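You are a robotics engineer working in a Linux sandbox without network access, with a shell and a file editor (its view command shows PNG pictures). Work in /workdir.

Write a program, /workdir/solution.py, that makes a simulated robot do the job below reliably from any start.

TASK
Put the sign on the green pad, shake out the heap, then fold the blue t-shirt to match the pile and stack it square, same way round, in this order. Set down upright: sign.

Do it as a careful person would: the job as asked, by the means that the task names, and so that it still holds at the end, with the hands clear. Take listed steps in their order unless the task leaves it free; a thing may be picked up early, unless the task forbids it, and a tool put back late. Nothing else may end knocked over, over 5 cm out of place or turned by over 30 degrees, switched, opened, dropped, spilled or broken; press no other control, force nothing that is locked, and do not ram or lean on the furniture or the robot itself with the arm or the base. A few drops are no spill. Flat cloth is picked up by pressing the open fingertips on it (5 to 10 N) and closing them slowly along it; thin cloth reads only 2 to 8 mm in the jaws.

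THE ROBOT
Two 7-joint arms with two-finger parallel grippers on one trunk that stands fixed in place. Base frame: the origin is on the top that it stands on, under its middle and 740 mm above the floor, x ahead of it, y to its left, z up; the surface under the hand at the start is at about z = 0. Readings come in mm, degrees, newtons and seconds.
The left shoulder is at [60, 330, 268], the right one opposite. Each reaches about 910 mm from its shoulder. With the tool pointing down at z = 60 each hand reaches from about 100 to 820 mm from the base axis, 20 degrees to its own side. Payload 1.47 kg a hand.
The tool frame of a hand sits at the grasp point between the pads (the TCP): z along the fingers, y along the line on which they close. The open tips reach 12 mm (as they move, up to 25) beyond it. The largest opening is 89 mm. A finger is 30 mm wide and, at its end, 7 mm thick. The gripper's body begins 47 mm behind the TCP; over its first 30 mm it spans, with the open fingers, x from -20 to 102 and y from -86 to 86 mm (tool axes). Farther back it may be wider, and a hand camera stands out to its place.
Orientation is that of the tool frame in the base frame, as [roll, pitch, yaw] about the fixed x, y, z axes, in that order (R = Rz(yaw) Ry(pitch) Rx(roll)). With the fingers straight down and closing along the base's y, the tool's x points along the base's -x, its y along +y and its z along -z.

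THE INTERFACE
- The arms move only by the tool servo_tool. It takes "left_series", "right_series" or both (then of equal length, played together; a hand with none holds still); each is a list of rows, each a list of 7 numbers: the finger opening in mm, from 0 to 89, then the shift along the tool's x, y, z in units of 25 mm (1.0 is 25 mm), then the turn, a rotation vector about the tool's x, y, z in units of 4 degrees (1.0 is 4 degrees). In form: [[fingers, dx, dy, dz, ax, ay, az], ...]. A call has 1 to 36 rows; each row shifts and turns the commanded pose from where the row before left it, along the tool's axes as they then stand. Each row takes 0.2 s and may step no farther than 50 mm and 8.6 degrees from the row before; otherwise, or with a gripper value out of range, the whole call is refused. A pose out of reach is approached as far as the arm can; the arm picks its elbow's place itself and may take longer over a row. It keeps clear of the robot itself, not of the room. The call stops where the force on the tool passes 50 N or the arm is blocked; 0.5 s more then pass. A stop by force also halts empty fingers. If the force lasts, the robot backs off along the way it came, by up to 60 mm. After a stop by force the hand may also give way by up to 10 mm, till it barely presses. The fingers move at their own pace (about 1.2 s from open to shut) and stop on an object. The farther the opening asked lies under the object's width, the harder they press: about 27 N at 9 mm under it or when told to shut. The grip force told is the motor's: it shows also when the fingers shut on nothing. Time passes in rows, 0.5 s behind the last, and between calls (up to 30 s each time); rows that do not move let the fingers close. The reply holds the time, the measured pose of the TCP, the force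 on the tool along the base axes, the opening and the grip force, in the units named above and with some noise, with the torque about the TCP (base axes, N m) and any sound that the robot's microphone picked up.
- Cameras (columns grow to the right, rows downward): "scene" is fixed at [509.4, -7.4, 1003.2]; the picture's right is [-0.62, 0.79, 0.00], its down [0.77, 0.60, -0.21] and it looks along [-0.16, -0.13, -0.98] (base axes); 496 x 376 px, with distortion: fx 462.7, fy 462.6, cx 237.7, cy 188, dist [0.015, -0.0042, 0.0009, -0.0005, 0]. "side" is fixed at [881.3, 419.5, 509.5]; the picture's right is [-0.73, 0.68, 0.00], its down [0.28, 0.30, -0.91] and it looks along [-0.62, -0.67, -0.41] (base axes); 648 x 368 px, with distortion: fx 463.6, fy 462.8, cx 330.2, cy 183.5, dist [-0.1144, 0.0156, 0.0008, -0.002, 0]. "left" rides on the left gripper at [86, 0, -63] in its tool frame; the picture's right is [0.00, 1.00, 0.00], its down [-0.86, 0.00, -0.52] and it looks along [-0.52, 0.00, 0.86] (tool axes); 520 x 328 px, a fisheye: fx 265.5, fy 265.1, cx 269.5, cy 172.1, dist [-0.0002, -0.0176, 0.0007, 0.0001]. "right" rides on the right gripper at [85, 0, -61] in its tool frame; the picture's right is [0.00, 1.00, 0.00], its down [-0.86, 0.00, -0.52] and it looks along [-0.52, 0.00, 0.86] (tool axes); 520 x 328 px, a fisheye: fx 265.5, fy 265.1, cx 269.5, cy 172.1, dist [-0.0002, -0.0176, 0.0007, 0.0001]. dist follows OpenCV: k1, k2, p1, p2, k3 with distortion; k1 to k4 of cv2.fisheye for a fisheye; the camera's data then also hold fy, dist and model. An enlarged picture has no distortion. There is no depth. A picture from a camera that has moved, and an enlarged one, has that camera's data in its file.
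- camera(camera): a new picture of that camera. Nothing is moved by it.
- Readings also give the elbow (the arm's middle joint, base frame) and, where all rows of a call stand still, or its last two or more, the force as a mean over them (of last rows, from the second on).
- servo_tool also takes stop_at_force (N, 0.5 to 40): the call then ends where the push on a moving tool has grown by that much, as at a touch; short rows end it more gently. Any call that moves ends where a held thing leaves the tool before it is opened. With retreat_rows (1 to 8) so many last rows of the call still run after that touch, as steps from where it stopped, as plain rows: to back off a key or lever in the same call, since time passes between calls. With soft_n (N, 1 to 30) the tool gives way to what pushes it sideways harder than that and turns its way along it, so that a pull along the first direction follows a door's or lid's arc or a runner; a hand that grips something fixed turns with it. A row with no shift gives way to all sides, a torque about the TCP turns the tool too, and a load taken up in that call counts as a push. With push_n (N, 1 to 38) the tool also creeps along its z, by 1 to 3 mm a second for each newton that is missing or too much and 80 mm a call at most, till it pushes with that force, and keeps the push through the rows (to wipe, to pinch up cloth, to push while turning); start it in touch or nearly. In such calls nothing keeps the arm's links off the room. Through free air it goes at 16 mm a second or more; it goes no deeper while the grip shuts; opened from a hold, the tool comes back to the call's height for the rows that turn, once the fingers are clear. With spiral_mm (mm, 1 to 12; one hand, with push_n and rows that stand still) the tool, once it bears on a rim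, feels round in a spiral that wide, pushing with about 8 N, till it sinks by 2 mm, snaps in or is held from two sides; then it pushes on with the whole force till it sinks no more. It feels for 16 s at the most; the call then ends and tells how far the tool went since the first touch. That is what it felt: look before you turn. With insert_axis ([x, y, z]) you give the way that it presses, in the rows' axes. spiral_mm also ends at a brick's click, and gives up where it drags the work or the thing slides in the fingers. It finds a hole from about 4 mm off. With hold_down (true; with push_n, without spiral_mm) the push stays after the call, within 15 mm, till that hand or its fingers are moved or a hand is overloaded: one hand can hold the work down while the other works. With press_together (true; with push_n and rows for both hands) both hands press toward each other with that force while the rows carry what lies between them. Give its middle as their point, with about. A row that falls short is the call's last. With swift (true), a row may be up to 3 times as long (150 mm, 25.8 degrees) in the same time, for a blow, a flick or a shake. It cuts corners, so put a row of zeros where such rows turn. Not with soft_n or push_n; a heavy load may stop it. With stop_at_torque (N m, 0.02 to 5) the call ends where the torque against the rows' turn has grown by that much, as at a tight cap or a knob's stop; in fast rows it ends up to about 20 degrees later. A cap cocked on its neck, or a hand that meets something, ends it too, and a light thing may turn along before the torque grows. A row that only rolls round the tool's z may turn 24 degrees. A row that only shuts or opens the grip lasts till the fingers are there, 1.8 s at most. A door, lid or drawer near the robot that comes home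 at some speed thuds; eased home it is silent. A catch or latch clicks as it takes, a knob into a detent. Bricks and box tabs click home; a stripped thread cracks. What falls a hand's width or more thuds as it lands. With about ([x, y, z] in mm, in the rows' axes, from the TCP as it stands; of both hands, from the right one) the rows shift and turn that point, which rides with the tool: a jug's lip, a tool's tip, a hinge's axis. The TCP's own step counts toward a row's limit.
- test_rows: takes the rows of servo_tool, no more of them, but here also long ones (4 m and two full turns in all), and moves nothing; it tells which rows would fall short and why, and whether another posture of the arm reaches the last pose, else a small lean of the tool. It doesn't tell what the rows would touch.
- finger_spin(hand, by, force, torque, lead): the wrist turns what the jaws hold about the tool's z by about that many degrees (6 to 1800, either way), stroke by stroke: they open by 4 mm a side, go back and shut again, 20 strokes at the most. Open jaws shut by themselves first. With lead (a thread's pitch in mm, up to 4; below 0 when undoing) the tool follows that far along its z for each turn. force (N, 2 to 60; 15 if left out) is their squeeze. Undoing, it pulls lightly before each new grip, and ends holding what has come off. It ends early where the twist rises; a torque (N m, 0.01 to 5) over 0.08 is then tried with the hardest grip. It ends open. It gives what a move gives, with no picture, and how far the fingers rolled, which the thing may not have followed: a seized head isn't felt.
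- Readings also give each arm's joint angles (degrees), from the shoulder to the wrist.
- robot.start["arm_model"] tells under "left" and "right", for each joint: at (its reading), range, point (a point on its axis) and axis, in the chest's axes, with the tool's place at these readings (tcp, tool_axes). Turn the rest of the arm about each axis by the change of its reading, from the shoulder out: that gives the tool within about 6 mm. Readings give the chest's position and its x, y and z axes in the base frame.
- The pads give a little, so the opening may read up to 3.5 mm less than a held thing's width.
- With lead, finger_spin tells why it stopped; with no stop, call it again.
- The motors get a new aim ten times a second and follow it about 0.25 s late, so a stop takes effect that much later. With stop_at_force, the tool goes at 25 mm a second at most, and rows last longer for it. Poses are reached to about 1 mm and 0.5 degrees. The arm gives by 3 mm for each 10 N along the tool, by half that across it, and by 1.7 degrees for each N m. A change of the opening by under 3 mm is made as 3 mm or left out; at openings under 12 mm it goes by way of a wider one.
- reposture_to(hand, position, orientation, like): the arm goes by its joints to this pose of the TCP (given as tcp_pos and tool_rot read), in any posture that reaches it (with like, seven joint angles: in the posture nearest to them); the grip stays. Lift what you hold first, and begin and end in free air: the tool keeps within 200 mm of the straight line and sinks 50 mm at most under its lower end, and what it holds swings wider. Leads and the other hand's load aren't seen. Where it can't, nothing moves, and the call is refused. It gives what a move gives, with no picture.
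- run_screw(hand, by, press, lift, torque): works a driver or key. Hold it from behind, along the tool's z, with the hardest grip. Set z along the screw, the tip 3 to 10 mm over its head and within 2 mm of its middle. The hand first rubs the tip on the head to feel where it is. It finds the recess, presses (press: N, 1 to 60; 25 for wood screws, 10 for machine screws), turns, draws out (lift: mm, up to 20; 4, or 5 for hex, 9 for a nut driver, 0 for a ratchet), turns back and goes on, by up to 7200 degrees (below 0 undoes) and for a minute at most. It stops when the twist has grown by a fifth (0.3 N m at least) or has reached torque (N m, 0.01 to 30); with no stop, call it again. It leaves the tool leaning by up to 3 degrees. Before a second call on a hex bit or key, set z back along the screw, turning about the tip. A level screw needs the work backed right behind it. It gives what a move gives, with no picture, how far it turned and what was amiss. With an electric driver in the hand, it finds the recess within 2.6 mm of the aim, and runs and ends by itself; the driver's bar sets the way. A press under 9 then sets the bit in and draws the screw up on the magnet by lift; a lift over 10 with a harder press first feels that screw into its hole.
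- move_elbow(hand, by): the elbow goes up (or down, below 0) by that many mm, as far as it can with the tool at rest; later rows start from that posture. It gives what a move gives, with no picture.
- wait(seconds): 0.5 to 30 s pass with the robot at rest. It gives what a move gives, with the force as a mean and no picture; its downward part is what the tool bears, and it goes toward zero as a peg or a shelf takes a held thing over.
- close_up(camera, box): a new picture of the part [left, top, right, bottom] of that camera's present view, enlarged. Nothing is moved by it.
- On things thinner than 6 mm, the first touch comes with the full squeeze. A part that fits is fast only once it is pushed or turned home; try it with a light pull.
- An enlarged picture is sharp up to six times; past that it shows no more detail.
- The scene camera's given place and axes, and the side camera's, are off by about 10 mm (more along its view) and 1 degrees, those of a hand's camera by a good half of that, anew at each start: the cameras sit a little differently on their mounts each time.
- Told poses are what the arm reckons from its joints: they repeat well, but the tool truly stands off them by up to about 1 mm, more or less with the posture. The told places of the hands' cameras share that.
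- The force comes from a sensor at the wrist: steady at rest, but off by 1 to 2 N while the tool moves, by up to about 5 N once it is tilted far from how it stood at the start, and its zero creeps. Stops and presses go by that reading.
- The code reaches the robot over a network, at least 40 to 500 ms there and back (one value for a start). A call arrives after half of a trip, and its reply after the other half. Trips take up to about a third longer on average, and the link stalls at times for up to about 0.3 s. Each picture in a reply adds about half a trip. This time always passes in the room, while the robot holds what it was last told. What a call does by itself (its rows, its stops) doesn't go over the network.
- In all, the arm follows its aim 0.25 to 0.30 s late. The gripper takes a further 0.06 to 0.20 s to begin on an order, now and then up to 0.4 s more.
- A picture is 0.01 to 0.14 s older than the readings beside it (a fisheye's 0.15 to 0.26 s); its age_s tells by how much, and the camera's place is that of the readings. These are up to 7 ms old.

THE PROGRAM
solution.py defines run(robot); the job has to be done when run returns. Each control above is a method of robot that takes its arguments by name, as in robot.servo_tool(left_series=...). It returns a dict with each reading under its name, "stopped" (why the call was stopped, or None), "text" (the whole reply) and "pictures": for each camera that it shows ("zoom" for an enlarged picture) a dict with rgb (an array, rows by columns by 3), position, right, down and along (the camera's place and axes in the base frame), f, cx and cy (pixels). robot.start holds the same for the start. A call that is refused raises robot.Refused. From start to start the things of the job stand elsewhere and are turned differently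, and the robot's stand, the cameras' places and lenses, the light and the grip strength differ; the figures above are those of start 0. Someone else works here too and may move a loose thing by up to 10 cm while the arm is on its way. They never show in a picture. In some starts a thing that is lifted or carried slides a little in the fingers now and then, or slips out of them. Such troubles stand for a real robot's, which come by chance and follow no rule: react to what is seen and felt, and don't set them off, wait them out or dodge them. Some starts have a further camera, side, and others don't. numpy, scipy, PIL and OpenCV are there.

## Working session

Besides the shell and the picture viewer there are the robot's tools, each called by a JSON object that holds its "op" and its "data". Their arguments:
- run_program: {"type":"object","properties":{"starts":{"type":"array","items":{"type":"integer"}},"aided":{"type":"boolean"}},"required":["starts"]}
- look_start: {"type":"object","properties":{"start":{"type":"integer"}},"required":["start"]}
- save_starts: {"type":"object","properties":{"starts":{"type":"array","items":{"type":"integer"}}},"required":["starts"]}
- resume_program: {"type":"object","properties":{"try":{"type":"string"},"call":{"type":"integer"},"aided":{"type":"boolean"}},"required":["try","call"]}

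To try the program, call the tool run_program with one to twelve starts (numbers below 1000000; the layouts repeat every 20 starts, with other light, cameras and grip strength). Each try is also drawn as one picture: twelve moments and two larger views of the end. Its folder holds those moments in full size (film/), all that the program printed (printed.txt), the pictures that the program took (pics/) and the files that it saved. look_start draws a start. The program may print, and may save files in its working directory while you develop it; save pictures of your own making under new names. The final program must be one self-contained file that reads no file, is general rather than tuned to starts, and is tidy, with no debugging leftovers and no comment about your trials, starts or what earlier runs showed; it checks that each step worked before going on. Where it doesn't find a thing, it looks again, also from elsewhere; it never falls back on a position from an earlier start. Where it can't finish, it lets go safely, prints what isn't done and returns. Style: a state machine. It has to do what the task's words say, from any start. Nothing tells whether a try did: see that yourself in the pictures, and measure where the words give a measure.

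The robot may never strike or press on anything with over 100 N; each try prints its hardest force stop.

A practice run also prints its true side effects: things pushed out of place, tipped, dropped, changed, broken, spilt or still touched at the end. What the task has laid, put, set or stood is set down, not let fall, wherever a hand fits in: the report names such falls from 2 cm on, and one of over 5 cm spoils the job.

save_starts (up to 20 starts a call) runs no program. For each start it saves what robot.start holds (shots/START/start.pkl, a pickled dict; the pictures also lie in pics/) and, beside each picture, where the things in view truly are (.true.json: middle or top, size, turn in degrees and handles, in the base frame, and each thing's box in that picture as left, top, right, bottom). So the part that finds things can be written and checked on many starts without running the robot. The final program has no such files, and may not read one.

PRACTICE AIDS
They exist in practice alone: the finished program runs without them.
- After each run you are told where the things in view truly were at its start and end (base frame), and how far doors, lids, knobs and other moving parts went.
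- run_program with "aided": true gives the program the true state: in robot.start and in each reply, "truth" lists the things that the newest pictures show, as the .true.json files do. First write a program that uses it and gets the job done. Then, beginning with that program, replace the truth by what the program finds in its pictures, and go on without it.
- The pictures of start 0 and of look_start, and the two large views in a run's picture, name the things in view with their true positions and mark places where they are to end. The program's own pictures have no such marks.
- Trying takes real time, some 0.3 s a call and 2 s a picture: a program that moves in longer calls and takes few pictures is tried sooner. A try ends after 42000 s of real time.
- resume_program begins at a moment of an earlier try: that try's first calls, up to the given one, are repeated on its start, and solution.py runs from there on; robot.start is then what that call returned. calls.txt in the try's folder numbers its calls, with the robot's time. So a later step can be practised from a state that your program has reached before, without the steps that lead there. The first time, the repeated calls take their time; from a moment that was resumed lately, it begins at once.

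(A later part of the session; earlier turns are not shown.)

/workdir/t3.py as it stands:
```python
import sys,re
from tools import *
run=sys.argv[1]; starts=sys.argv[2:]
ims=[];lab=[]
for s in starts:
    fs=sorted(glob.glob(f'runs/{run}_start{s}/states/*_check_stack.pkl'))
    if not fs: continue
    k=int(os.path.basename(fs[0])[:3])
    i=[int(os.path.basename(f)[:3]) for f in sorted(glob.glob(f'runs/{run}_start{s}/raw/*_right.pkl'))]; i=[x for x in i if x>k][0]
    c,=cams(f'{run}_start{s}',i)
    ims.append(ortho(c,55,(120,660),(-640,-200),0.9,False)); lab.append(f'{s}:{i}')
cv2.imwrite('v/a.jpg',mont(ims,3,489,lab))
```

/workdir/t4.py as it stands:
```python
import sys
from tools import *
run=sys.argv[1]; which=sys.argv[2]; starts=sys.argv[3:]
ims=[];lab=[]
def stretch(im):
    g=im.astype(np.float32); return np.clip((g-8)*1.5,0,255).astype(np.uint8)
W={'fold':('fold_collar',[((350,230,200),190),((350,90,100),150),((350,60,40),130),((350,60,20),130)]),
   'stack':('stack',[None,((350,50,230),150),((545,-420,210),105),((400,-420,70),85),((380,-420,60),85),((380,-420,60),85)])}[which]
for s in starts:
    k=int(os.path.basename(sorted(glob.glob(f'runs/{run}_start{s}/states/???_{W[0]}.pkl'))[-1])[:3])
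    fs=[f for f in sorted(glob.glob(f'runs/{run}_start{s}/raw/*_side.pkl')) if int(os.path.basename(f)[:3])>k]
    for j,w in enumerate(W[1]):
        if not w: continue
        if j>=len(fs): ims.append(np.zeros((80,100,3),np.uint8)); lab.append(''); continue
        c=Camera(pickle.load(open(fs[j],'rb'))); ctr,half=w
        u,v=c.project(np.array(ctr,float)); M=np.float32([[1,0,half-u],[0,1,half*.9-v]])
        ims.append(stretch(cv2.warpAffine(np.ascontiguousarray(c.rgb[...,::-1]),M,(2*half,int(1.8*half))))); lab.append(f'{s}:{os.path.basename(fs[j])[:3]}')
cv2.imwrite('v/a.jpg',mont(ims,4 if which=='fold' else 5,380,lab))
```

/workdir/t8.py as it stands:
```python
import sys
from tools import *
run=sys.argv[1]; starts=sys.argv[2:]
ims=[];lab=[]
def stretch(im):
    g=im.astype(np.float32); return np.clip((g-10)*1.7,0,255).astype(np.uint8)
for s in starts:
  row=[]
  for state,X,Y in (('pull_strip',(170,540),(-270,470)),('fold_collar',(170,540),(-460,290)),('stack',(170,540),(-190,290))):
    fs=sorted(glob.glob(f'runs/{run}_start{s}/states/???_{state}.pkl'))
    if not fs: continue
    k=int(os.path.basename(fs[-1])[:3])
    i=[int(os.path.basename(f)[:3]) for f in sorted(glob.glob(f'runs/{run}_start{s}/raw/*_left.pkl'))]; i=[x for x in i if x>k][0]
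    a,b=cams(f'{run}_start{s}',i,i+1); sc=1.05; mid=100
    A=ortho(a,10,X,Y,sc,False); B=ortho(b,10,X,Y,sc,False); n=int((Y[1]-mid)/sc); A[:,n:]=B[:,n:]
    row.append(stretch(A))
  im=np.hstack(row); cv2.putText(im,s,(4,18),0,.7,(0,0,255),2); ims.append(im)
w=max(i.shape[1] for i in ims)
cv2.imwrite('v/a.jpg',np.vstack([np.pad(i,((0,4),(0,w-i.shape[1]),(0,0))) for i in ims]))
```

```bash
cd /workdir; for s in 0 3 9 14 18 19; do echo "=== $s"; grep "^==\|^packet\|^stack\|^near\|^span\|^hem\|SLIP\|^corners\|lie \[" runs/025_start$s/log.txt | cut -c1-170 | tr '\n' ';' | sed 's/== //g'; echo; tail -3 runs/025_start$s/log.txt | cut -c1-200; done
```

```text
=== 0
survey 1;fetch_sign 1;place_sign 1;check_sign 1;study 1;take_tip 1;draw_out 1;take_end 1;spread 1;span 683;draw_out 2;take_end 2;spread 2;span 757;take_shoulder 1;   #64 cloth area 162504 ink 9784 lie [388. 378.] turn 41.9 score 891 stray 0 up True neck 0.68 hem 0.00 seam 1.00 cov 0.620;lay_flat 1;span 607;study 2;   #73 cloth area 299836 ink 12676 lie [403. 472.] turn 0.8 score 1748 stray 4 up True neck 1.00 hem 1.00 seam 0.44 cov 1.000;turn_over 1;fold_side 1;   #82 cloth area 256388 ink 0 lie [323. 449.] turn -0.2 score 1219 stray 0 up False neck 1.00 hem 0.86 seam 0.06 cov 0.977;near [[-134.0, -127.0, -125.0, -123.0, -123.0, -121.0, -120.0, -120.0, -122.0, -122.0, -126.0, -130.0, -133.0]];pull_strip 1;packet [338. 111.] [671. 263.] 88.7 12 spot None;corners [[-325.0, -92.0], [-326.0, 101.0]];fold_collar 1;packet [342.   6.] [498. 265.] 90.3 8 spot None;corners [[206.0, 112.0], [202.0, -107.0]];hem 28 [ 125. -130.] [343. -12.];stack 1;
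 #107 let_go real 8736 t=253.4  | l [234, -110, 109, 0, -1, 0] F[-0.2, -0.3, 0.8] w40.0 | r [450, -108, 107, 0, 0, 0] F[-0.7, 0.1, 0.1] w39.6
== stack 1
TIMEOUT
=== 3
survey 1;fetch_sign 1;place_sign 1;check_sign 1;study 1;take_tip 1;draw_out 1;take_end 1;spread 1;span 789;take_shoulder 1;   #53 cloth area 155680 ink 6332 lie [417. 381.] turn 41.9 score 906 stray 1856 up True neck 1.00 hem 0.00 seam 1.00 cov 0.579;lay_flat 1;span 593;study 2;   #63 cloth area 284708 ink 11388 lie [394. 433.] turn 3.7 score 1058 stray 128 up True neck 1.00 hem 0.46 seam 0.56 cov 1.000;turn_over 1;fold_side 1;   #72 cloth area 262124 ink 0 lie [310. 447.] turn 5.2 score 983 stray 3352 up False neck 1.00 hem 0.96 seam 0.06 cov 0.991;near [[-127.0, -123.0, -125.0, -125.0, -127.0, -129.0, -133.0, -135.0, -140.0, -144.0, -150.0, -160.0, -172.0]];pull_strip 1;packet [344. 113.] [665. 264.] 89.6 17 spot None;corners [[-312.0, -92.0], [-335.0, 105.0]];fold_collar 1;packet [342.   7.] [524. 266.] 90.0 4 spot None;corners [[219.0, 103.0], [217.0, -101.0]];hem 35 [ 131. -143.] [347.  -5.];stack 1;packet [348. 109.] [348. 275.] -90.9 3 spot [-229.   -1.];
   #111 truth [[466, -479, 265], [446, -391, 258], [516, -402, 260], [543, -506, 280]] neck [411, -419, 254] top 331.0 open 0.14
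 #112 carry real 8686 t=266.8  | l [293, -325, 71, 0, -20, -55] F[1.4, -7.0, 1.7] w7.5 | r [291, -521, 66, 0, -19, 56] F[0.8, 6.2, 1.4] w8.1
TIMEOUT
=== 9
survey 1;fetch_sign 1;place_sign 1;check_sign 1;study 1;take_tip 1;draw_out 1;take_end 1;spread 1;span 752;take_shoulder 1;   #54 cloth area 165280 ink 8596 lie [402. 369.] turn 41.4 score 1089 stray 1344 up True neck 1.00 hem 0.00 seam 1.00 cov 0.615;lay_flat 1;span 595;study 2;   #64 cloth area 279032 ink 11276 lie [417. 456.] turn -3.3 score 1194 stray 164 up True neck 0.74 hem 0.92 seam 0.72 cov 1.000;turn_over 1;fold_side 1;   #73 cloth area 256748 ink 0 lie [326. 439.] turn -0.5 score 1198 stray 192 up False neck 1.00 hem 0.86 seam 0.11 cov 0.986;near [[-136.0, -132.0, -127.0, -127.0, -127.0, -124.0, -124.0, -123.0, -123.0, -123.0, -124.0, -128.0, -136.0]];pull_strip 1;packet [341. 103.] [673. 265.] 89.6 7 spot None;corners [[-327.0, -94.0], [-322.0, 105.0]];fold_collar 1;packet [342.   1.] [504. 267.] 91.9 7 spot None;corners [[210.0, 103.0], [207.0, -102.0]];hem 30 [ 120. -145.] [357.  -9.];stack 1;packet [353. 103.] [350. 268.] -88.6 4 spot [-228.   -1.];check_stack 1;stack [0. 2.] [339. 272.] 0.1 6 spot [-206.   -7.] [12.  9.];
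stack [0. 2.] [339. 272.] 0.1 6 spot [-206.   -7.] [12.  9.]
   #120 truth [[264, -469, 57], [278, -378, 52], [356, -394, 52], [342, -477, 54]] neck [228, -410, 47] top 93.0 open 0.25
      {'name': 'blue tour t-shirt', 'centre': [389.0, -413.0, 60.0], 'corners': [[235.0, -282.0, 51.0], [227.0, -550.0, 55.0], [523.0, -561.0, 59.0], [522.0, -282.0, 58.0]], 'top_z': 93.0, 'lies_open'
=== 14
survey 1;fetch_sign 1;place_sign 1;check_sign 1;study 1;take_tip 1;draw_out 1;take_end 1;spread 1;span 746;take_shoulder 1;   #55 cloth area 160068 ink 8752 lie [388. 367.] turn 43.8 score 789 stray 532 up True neck 0.53 hem 0.00 seam 1.00 cov 0.621;lay_flat 1;span 596;study 2;   #64 cloth area 283476 ink 12544 lie [416. 454.] turn -1.7 score 1161 stray 0 up True neck 0.88 hem 1.00 seam 0.72 cov 1.000;turn_over 1;fold_side 1;   #73 cloth area 255576 ink 0 lie [323. 434.] turn -0.7 score 1182 stray 92 up False neck 1.00 hem 0.86 seam 0.06 cov 0.975;near [[-133.0, -128.0, -126.0, -123.0, -123.0, -122.0, -119.0, -119.0, -118.0, -121.0, -123.0, -127.0, -132.0]];pull_strip 1;packet [337.  97.] [672. 263.] 89.0 8 spot None;corners [[-330.0, -82.0], [-323.0, 95.0]];fold_collar 1;packet [335.  -1.] [507. 263.] 91.9 5 spot None;corners [[218.0, 99.0], [209.0, -99.0]];hem 23 [ 132. -127.] [333. -17.];stack 1;packet [333.  98.] [359. 265.] -90.0 7 spot [-229.   -1.];
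   #109 truth [[386, 69, 294], [310, 90, 306], [251, 140, 318], [407, 147, 326]] neck [328, 39, 281] top 380.0 open 0.14
 #110 carry real 8749 t=275.6  | l [482, -331, 294, 0, -2, -45] F[0.5, -6.8, -0.8] w10.4 | r [486, -521, 306, 0, 1, 46] F[-0.1, 8.2, -1.7] w8.1
TIMEOUT
=== 18
survey 1;fetch_sign 1;check_sign 1;fetch_sign 2;place_sign 1;check_sign 2;study 1;take_tip 1;draw_out 1;take_end 1;spread 1;span 752;take_shoulder 1;   #64 cloth area 148404 ink 4176 lie [423. 340.] turn 43.9 score 882 stray 1432 up True neck 1.00 hem 0.00 seam 1.00 cov 0.569;lay_flat 1;span 555;study 2;   #73 cloth area 224284 ink 12316 lie [394. 415.] turn 0.7 score 717 stray 0 up True neck 1.00 hem 0.00 seam 0.50 cov 0.877;turn_over 1;fold_side 1;   #82 cloth area 226848 ink 0 lie [316. 343.] turn 8.5 score 689 stray 636 up False neck 1.00 hem 0.00 seam 0.06 cov 0.915;near [[-128.0, -120.0, -114.0, -107.0, -99.0, -96.0, -99.0, -126.0, -150.0, -163.0, -180.0, -93.0]];study 3;   #85 cloth area 226732 ink 0 lie [317. 343.] turn 8.5 score 688 stray 508 up False neck 1.00 hem 0.00 seam 0.06 cov 0.919;take_side 1;lay_flat 2;span 578;study 4;   #95 cloth area 272532 ink 12180 lie [365. 442.] turn 4.0 score 951 stray 476 up True neck 0.76 hem 0.74 seam 0.33 cov 1.000;turn_over 2;fold_side 2;   #103 cloth area 252376 ink 0 lie [308. 425.] turn 12.2 score 774 stray 0 up False neck 1.00 hem 0.00 seam 0.06 cov 0.983;near [[-131.0, -128.0, -124.0, -109.0, -114.0, -124.0, -136.0, -156.0, -176.0, -194.0, -216.0, -86.0]];study 5;   #106 cloth area 252560 ink 0 lie [308. 425.] turn 12.4 score 765 stray 0 up False neck 1.00 hem 0.00 seam 0.06 cov 0.984;take_side 2;lay_flat 3;span 608;study 6;   #116 cloth area 272188 ink 12704 lie [406. 455.] turn 1.6 score 965 stray 76 up True neck 0.44 hem 0.94 seam 0.39 cov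 0.999;take_tip 2;draw_out 2;take_end 2;
== take_end 2
 #122 look_from real 8649 t=311.5  | r [390, -11, 441, 44, 17, 17] F[0.1, 0.2, 0.1] w36.5
TIMEOUT
=== 19
survey 1;fetch_sign 1;place_sign 1;check_sign 1;study 1;take_tip 1;draw_out 1;take_end 1;spread 1;span 775;take_shoulder 1;   #54 cloth area 168624 ink 9736 lie [395. 379.] turn 40.0 score 1056 stray 2132 up True neck 1.00 hem 0.00 seam 1.00 cov 0.605;lay_flat 1;span 612;study 2;   #63 cloth area 299936 ink 11804 lie [400. 454.] turn 1.2 score 1679 stray 0 up True neck 1.00 hem 1.00 seam 0.44 cov 1.000;turn_over 1;fold_side 1;   #73 cloth area 255456 ink 0 lie [317. 443.] turn 0.7 score 1191 stray 80 up False neck 1.00 hem 0.86 seam 0.00 cov 0.969;near [[-123.0, -119.0, -120.0, -118.0, -119.0, -122.0, -122.0, -123.0, -123.0, -126.0, -128.0, -131.0, -135.0]];pull_strip 1;packet [340. 102.] [675. 267.] 89.2 6 spot None;corners [[-327.0, -88.0], [-326.0, 94.0]];fold_collar 1;packet [359.   1.] [512. 269.] 89.1 6 spot None;corners [[215.0, 98.0], [204.0, -95.0]];hem 28 [ 124. -143.] [368. -12.];stack 1;packet [367. 103.] [357. 273.] -90.5 6 spot [-222.    3.];check_stack 1;
 #115 stack real 8721 t=260.8  | l [322, -260, 147, 0, -8, -44] F[-0.1, 0.0, -0.2] w35.9 | r [321, -584, 144, 0, -7, 45] F[-0.7, -0.8, -0.7] w31.4
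== check_stack 1
TIMEOUT
```

```bash
cd /workdir && for s in 0 3 9 14 19; do echo "=== $s"; sed -n '/== stack 1/,$p' runs/025_start$s/log.txt | grep -v "look_from\|cloth area\|unwind" | sed 's/real [0-9]* //; s/ open .*//' | cut -c1-190 | uniq -f1 | tail -18; done; python3 t8.py 025 0 3 9 14 19
```

```text
=== 0
== stack 1
TIMEOUT
=== 3
== stack 1
   #100 truth [[390, 20, 5], [303, -1, 5], [326, 94, 9], [425, 103, 16]] neck [338, -49, 3] top 52.0
packet [348. 109.] [348. 275.] -90.9 3 spot [-229.   -1.]
   #103 truth [[390, 20, 5], [303, -1, 5], [326, 94, 9], [425, 103, 16]] neck [338, -49, 3] top 52.0
 #106 pinch t=249.1  | l [238, 51, 11, 89, 11, 0] F[0.2, 0.2, -0.1] w78.0 | r [454, 46, 11, 89, -11, 0] F[0.4, 0.0, 0.1] w77.5
 #107 pinch t=254.7  | l [247, 47, 7, 89, 12, 0] F[12.9, 0.4, 11.1] w8.8 | r [447, 49, 7, 90, -12, 0] F[-9.8, -1.6, 11.2] w9.6
 #108 carry t=257.5  | l [249, 142, 334, 89, 14, 0] F[7.0, -0.1, -0.9] w7.5 | r [444, 137, 331, 89, -6, 10] F[-6.6, 0.1, -0.7] w8.3
   #109 truth [[401, 116, 304], [308, 99, 308], [322, 171, 315], [427, 193, 328]] neck [332, 61, 286] top 376.0
 #110 carry t=262.9  | l [488, -328, 292, 0, -1, -45] F[1.4, -8.1, 1.1] w7.5 | r [493, -524, 303, 0, 1, 46] F[0.1, 8.1, -1.1] w8.1
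   #111 truth [[466, -479, 265], [446, -391, 258], [516, -402, 260], [543, -506, 280]] neck [411, -419, 254] top 331.0
 #112 carry t=266.8  | l [293, -325, 71, 0, -20, -55] F[1.4, -7.0, 1.7] w7.5 | r [291, -521, 66, 0, -19, 56] F[0.8, 6.2, 1.4] w8.1
TIMEOUT
=== 9
 #106 pinch t=217.0  | l [249, 47, 12, 92, 11, 0] F[-0.2, -0.1, -0.2] w78.4 | r [460, 50, 14, 92, -11, -1] F[0.0, 0.1, 0.4] w77.6
 #107 pinch t=223.6  | l [256, 44, 10, 92, 12, 0] F[11.3, 0.2, 10.8] w12.5 | r [452, 54, 6, 92, -12, -1] F[-10.1, -0.4, 10.4] w11.5
 #108 carry t=226.0  | l [255, 137, 329, 91, 14, 1] F[6.4, 0.2, -1.1] w11.5 | r [448, 140, 327, 92, -6, 10] F[-6.5, 0.1, -0.6] w10.4
   #109 truth [[405, 84, 304], [310, 92, 304], [322, 163, 314], [418, 161, 317]] neck [344, 46, 287] top 370.0
 #110 carry t=231.0  | l [492, -325, 286, 0, -1, -45] F[0.2, -6.7, 0.0] w10.4 | r [498, -516, 299, 0, 1, 46] F[-0.2, 7.3, 0.1] w9.6
   #111 truth [[437, -474, 281], [443, -381, 262], [516, -398, 260], [515, -484, 277]] neck [405, -418, 255] top 328.0
 #112 carry t=234.5  | l [305, -321, 72, 0, -20, -55] F[-0.2, -6.6, 0.4] w10.4 | r [302, -513, 68, 0, -19, 56] F[0.7, 7.0, 1.7] w9.6
   #113 truth [[244, -471, 80], [250, -376, 60], [326, -394, 53], [316, -478, 54]] neck [216, -411, 58] top 101.0
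 #114 carry t=236.0  | l [334, -321, 64, 0, 0, -55] F[-1.7, -6.7, 0.4] w9.9 | r [331, -513, 60, 0, 1, 56] F[-0.5, 7.1, 1.8] w9.6
   #115 truth [[266, -471, 59], [278, -377, 52], [354, -391, 55], [343, -479, 53]] neck [230, -411, 47] top 93.0
 #116 stack t=240.8  | l [336, -260, 146, 0, 0, -55] F[-0.2, -0.3, 0.0] w32.0 | r [331, -575, 144, 0, 1, 55] F[0.3, 0.5, 0.9] w31.7
== check_stack 1
 #117 check_stack t=243.6  | l [331, 201, 401, -20, 1, 0] F[0.0, -0.1, -0.1] w32.0 | r [331, -575, 143, 0, 1, 55] F[0.3, 0.3, 1.0] w88.8
   #119 truth [[264, -469, 57], [278, -378, 52], [356, -394, 52], [342, -477, 54]] neck [228, -410, 47] top 93.0
      {'name': 'blue tour t-shirt', 'centre': [389.0, -413.0, 60.0], 'corners': [[235.0, -282.0, 51.0], [227.0, -550.0, 55.0], [523.0, -561.0, 59.0], [522.0, -282.0, 58.0]], 'top_z': 93.0, '
stack [0. 2.] [339. 272.] 0.1 6 spot [-206.   -7.] [12.  9.]
   #120 truth [[264, -469, 57], [278, -378, 52], [356, -394, 52], [342, -477, 54]] neck [228, -410, 47] top 93.0
      {'name': 'blue tour t-shirt', 'centre': [389.0, -413.0, 60.0], 'corners': [[235.0, -282.0, 51.0], [227.0, -550.0, 55.0], [523.0, -561.0, 59.0], [522.0, -282.0, 58.0]], 'top_z': 93.0, '
=== 14
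== stack 1
   #100 truth [[374, -22, 12], [317, -7, 16], [268, 46, 9], [405, 58, 9]] neck [328, -72, 2] top 42.0
packet [333.  98.] [359. 265.] -90.0 7 spot [-229.   -1.]
   #103 truth [[374, -22, 12], [317, -7, 16], [268, 46, 9], [405, 58, 9]] neck [328, -72, 2] top 42.0
 #106 pinch t=261.8  | l [229, 41, 12, 90, 11, 0] F[-0.1, -0.1, 0.4] w78.0 | r [438, 38, 11, 90, -11, 0] F[0.0, -0.2, -0.8] w78.0
 #107 pinch t=267.1  | l [236, 37, 10, 90, 12, 0] F[12.2, 0.1, 12.1] w13.5 | r [430, 42, 6, 90, -12, 0] F[-9.0, 0.5, 10.2] w8.8
 #108 carry t=270.0  | l [239, 130, 337, 90, 14, 0] F[5.8, 0.1, -0.6] w10.9 | r [426, 130, 334, 90, -7, 9] F[-5.2, 1.2, -1.1] w8.3
   #109 truth [[386, 69, 294], [310, 90, 306], [251, 140, 318], [407, 147, 326]] neck [328, 39, 281] top 380.0
 #110 carry t=275.6  | l [482, -331, 294, 0, -2, -45] F[0.5, -6.8, -0.8] w10.4 | r [486, -521, 306, 0, 1, 46] F[-0.1, 8.2, -1.7] w8.1
TIMEOUT
=== 19
== stack 1
   #100 truth [[393, -10, 7], [325, -3, 10], [367, 115, 14], [403, 73, 8]] neck [353, -57, 2] top 43.0
packet [367. 103.] [357. 273.] -90.5 6 spot [-222.    3.]
   #102 truth [[393, -10, 7], [325, -3, 10], [367, 115, 14], [403, 73, 8]] neck [353, -57, 2] top 43.0
 #105 pinch t=235.8  | l [255, 41, 7, 90, 11, 1] F[-0.2, 0.1, 0.2] w78.1 | r [473, 37, 12, 89, -11, 0] F[0.1, -1.1, -0.7] w78.4
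 #106 pinch t=241.7  | l [262, 40, 7, 90, 12, 0] F[10.4, -0.8, 9.5] w12.9 | r [466, 40, 5, 90, -12, 0] F[-8.7, -0.9, 9.7] w9.2
 #107 carry t=244.4  | l [266, 130, 341, 89, 14, 0] F[4.2, -0.6, -0.7] w10.7 | r [464, 126, 340, 90, -4, 12] F[-3.9, -0.2, -1.2] w8.1
   #108 truth [[404, 79, 313], [320, 88, 323], [362, 190, 300], [402, 159, 332]] neck [355, 50, 290] top 386.0
 #109 carry t=249.7  | l [503, -328, 300, 0, -1, -45] F[-0.2, -5.4, 0.0] w10.0 | r [506, -526, 311, 0, 1, 45] F[-0.7, 4.3, -2.0] w8.1
   #110 truth [[451, -467, 279], [459, -384, 281], [558, -423, 243], [534, -462, 285]] neck [425, -426, 264] top 344.0
 #111 carry t=253.7  | l [295, -323, 70, 0, -30, -46] F[0.0, -6.3, 1.4] w10.0 | r [295, -522, 65, 0, -29, 46] F[-1.6, 5.1, 0.9] w8.1
   #112 truth [[238, -463, 79], [249, -375, 79], [362, -422, 50], [316, -457, 52]] neck [213, -421, 72] top 109.0
 #113 carry t=255.5  | l [319, -323, 65, 0, -8, -45] F[-0.4, -6.1, 0.0] w10.0 | r [321, -522, 61, 0, -7, 46] F[-0.7, 5.2, -0.6] w8.1
   #114 truth [[260, -464, 53], [271, -374, 57], [382, -424, 50], [340, -457, 52]] neck [229, -420, 47] top 97.0
 #115 stack t=260.8  | l [322, -260, 147, 0, -8, -44] F[-0.1, 0.0, -0.2] w35.9 | r [321, -584, 144, 0, -7, 45] F[-0.7, -0.8, -0.7] w31.4
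== check_stack 1
TIMEOUTTraceback (most recent call last):
  File "/workdir/t8.py", line 13, in <module>
    i=[int(os.path.basename(f)[:3]) for f in sorted(glob.glob(f'runs/{run}_start{s}/raw/*_left.pkl'))]; i=[x for x in i if x>k][0]
                                                                                                          ~~~~~~~~~~~~~~~~~~~~~^^^
IndexError: list index out of range
```

View /workdir/v/a.jpg

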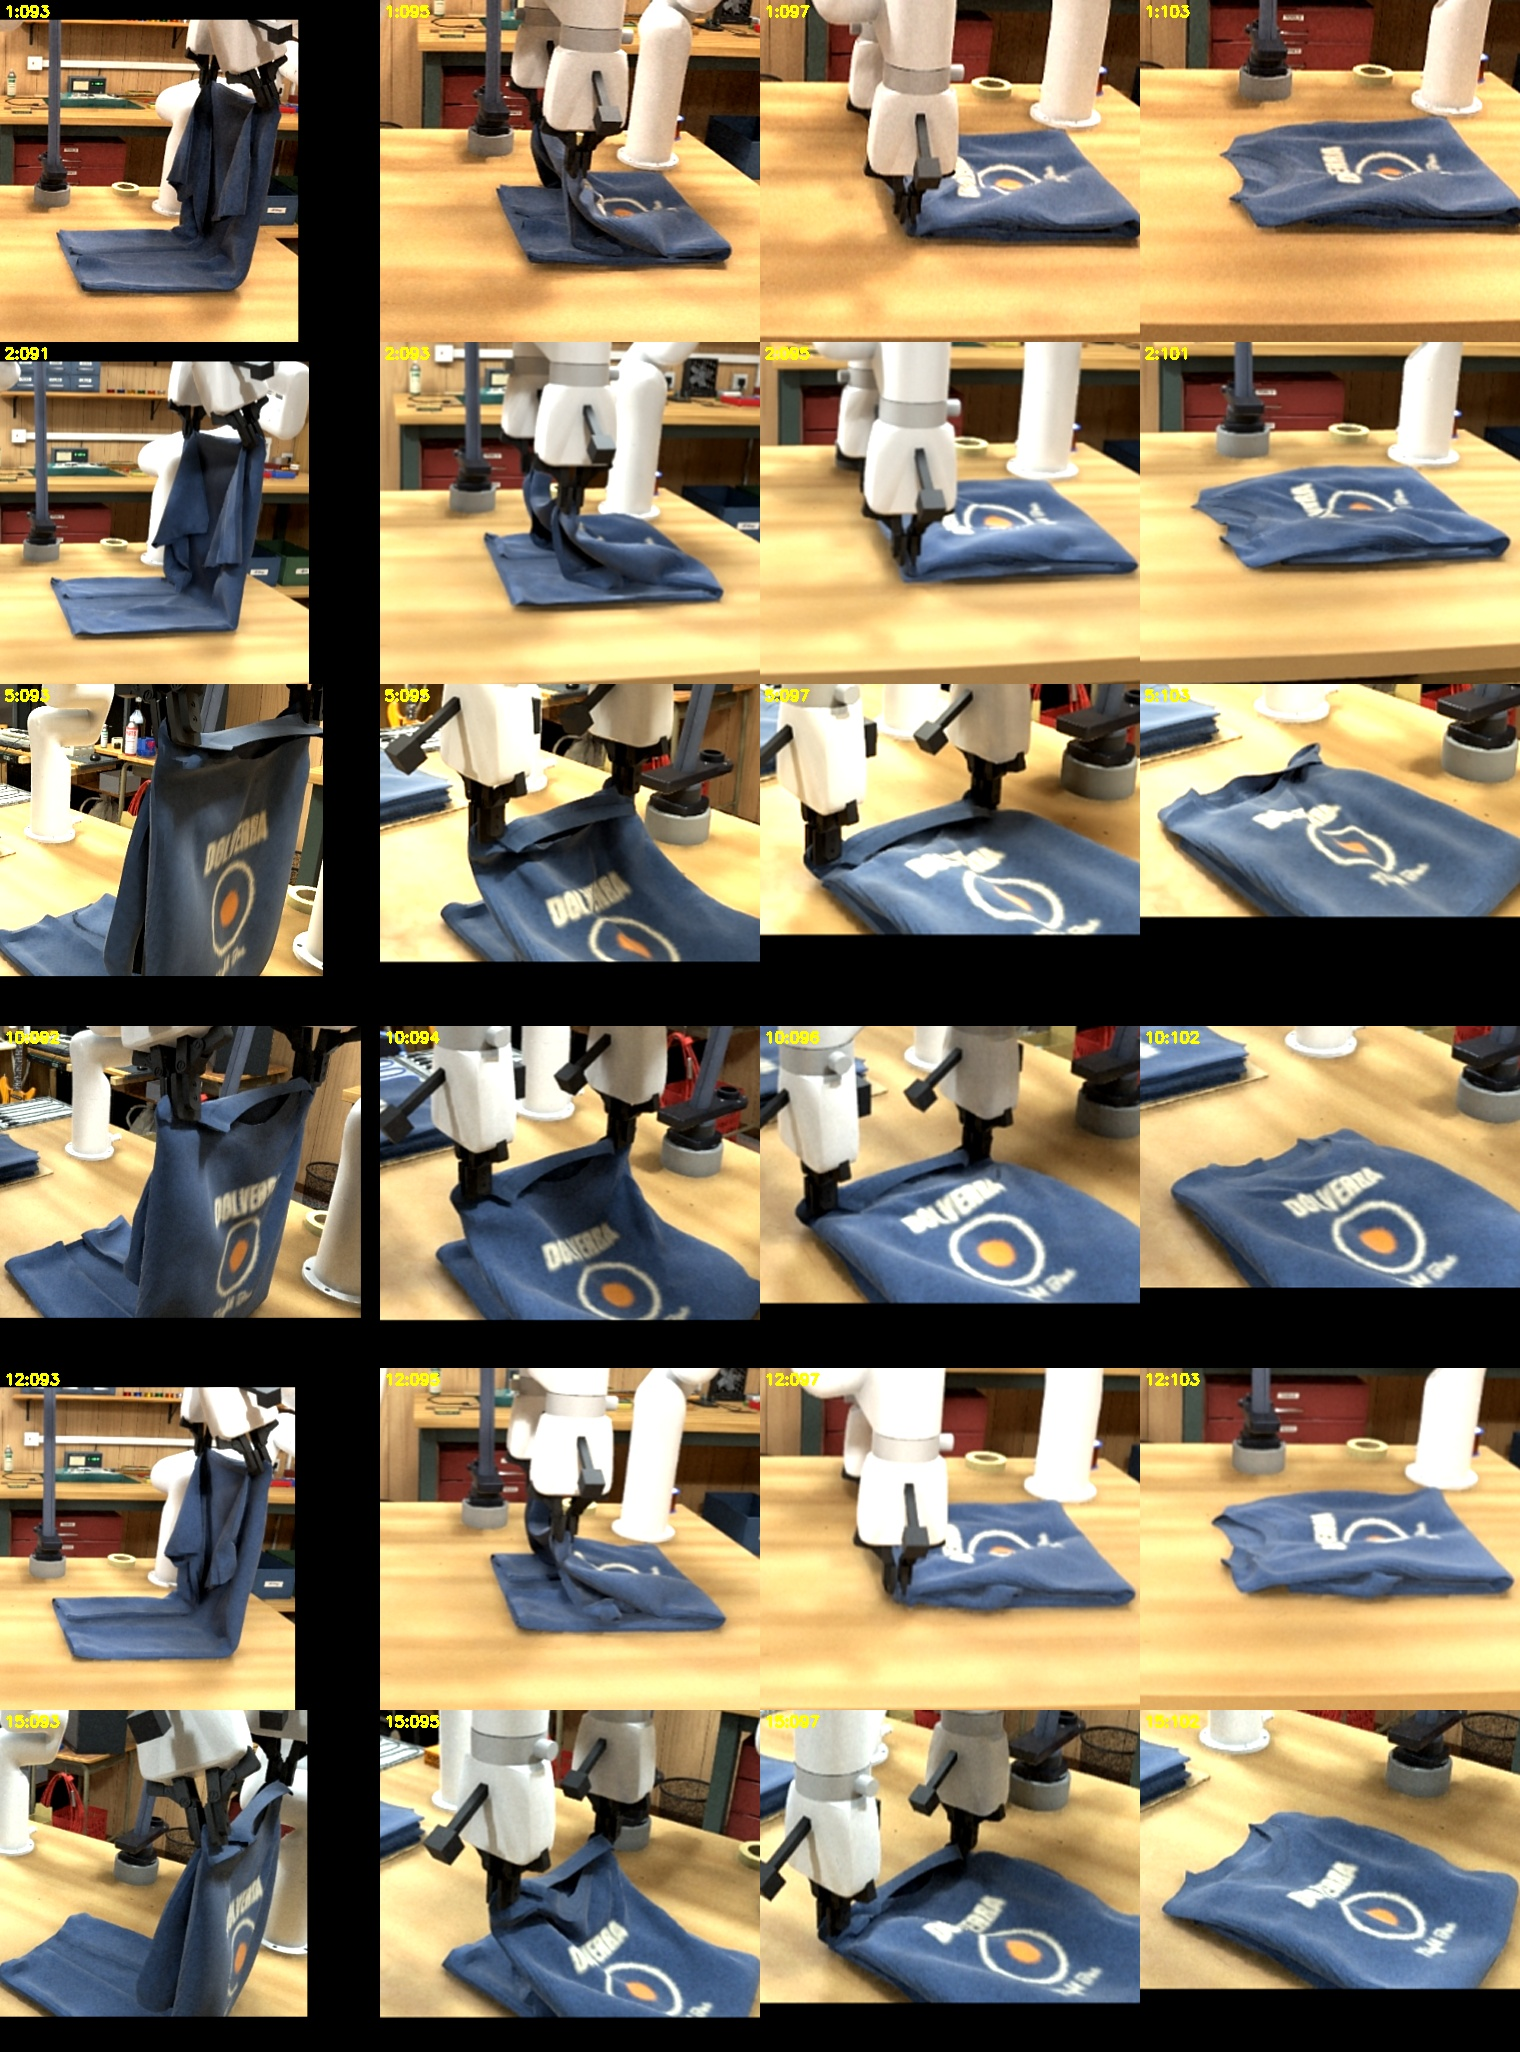

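```bash
cd /workdir && python3 t8.py 025 3 9 14 19 && cp v/a.jpg v/b.jpg; python3 t4.py 025 stack 9 19; cp v/a.jpg v/c.jpg; python3 t3.py 025 9; python3 - <<'E'
import cv2,numpy as np
c=cv2.imread('/workdir/v/c.jpg'); a=cv2.imread('/workdir/v/a.jpg')[:, :489]
ims=[a]
for s in (19,3,0):
    import glob
    f=sorted(glob.glob(f'/workdir/runs/025_start{s}/film/*')); print(s,[x.split('/')[-1] for x in f][-4:])
cv2.imwrite('/workdir/v/a.jpg',np.vstack([c,np.pad(a,((0,0),(0,c.shape[1]-489),(0,0)))]))
E
```

```text
19 ['08_172s.png', '09_204s.png', '10_230s.png', '11_261s.png']
3 ['08_155s.png', '09_197s.png', '10_222s.png', '11_267s.png']
0 ['08_157s.png', '09_195s.png', '10_221s.png', '11_253s.png']
```

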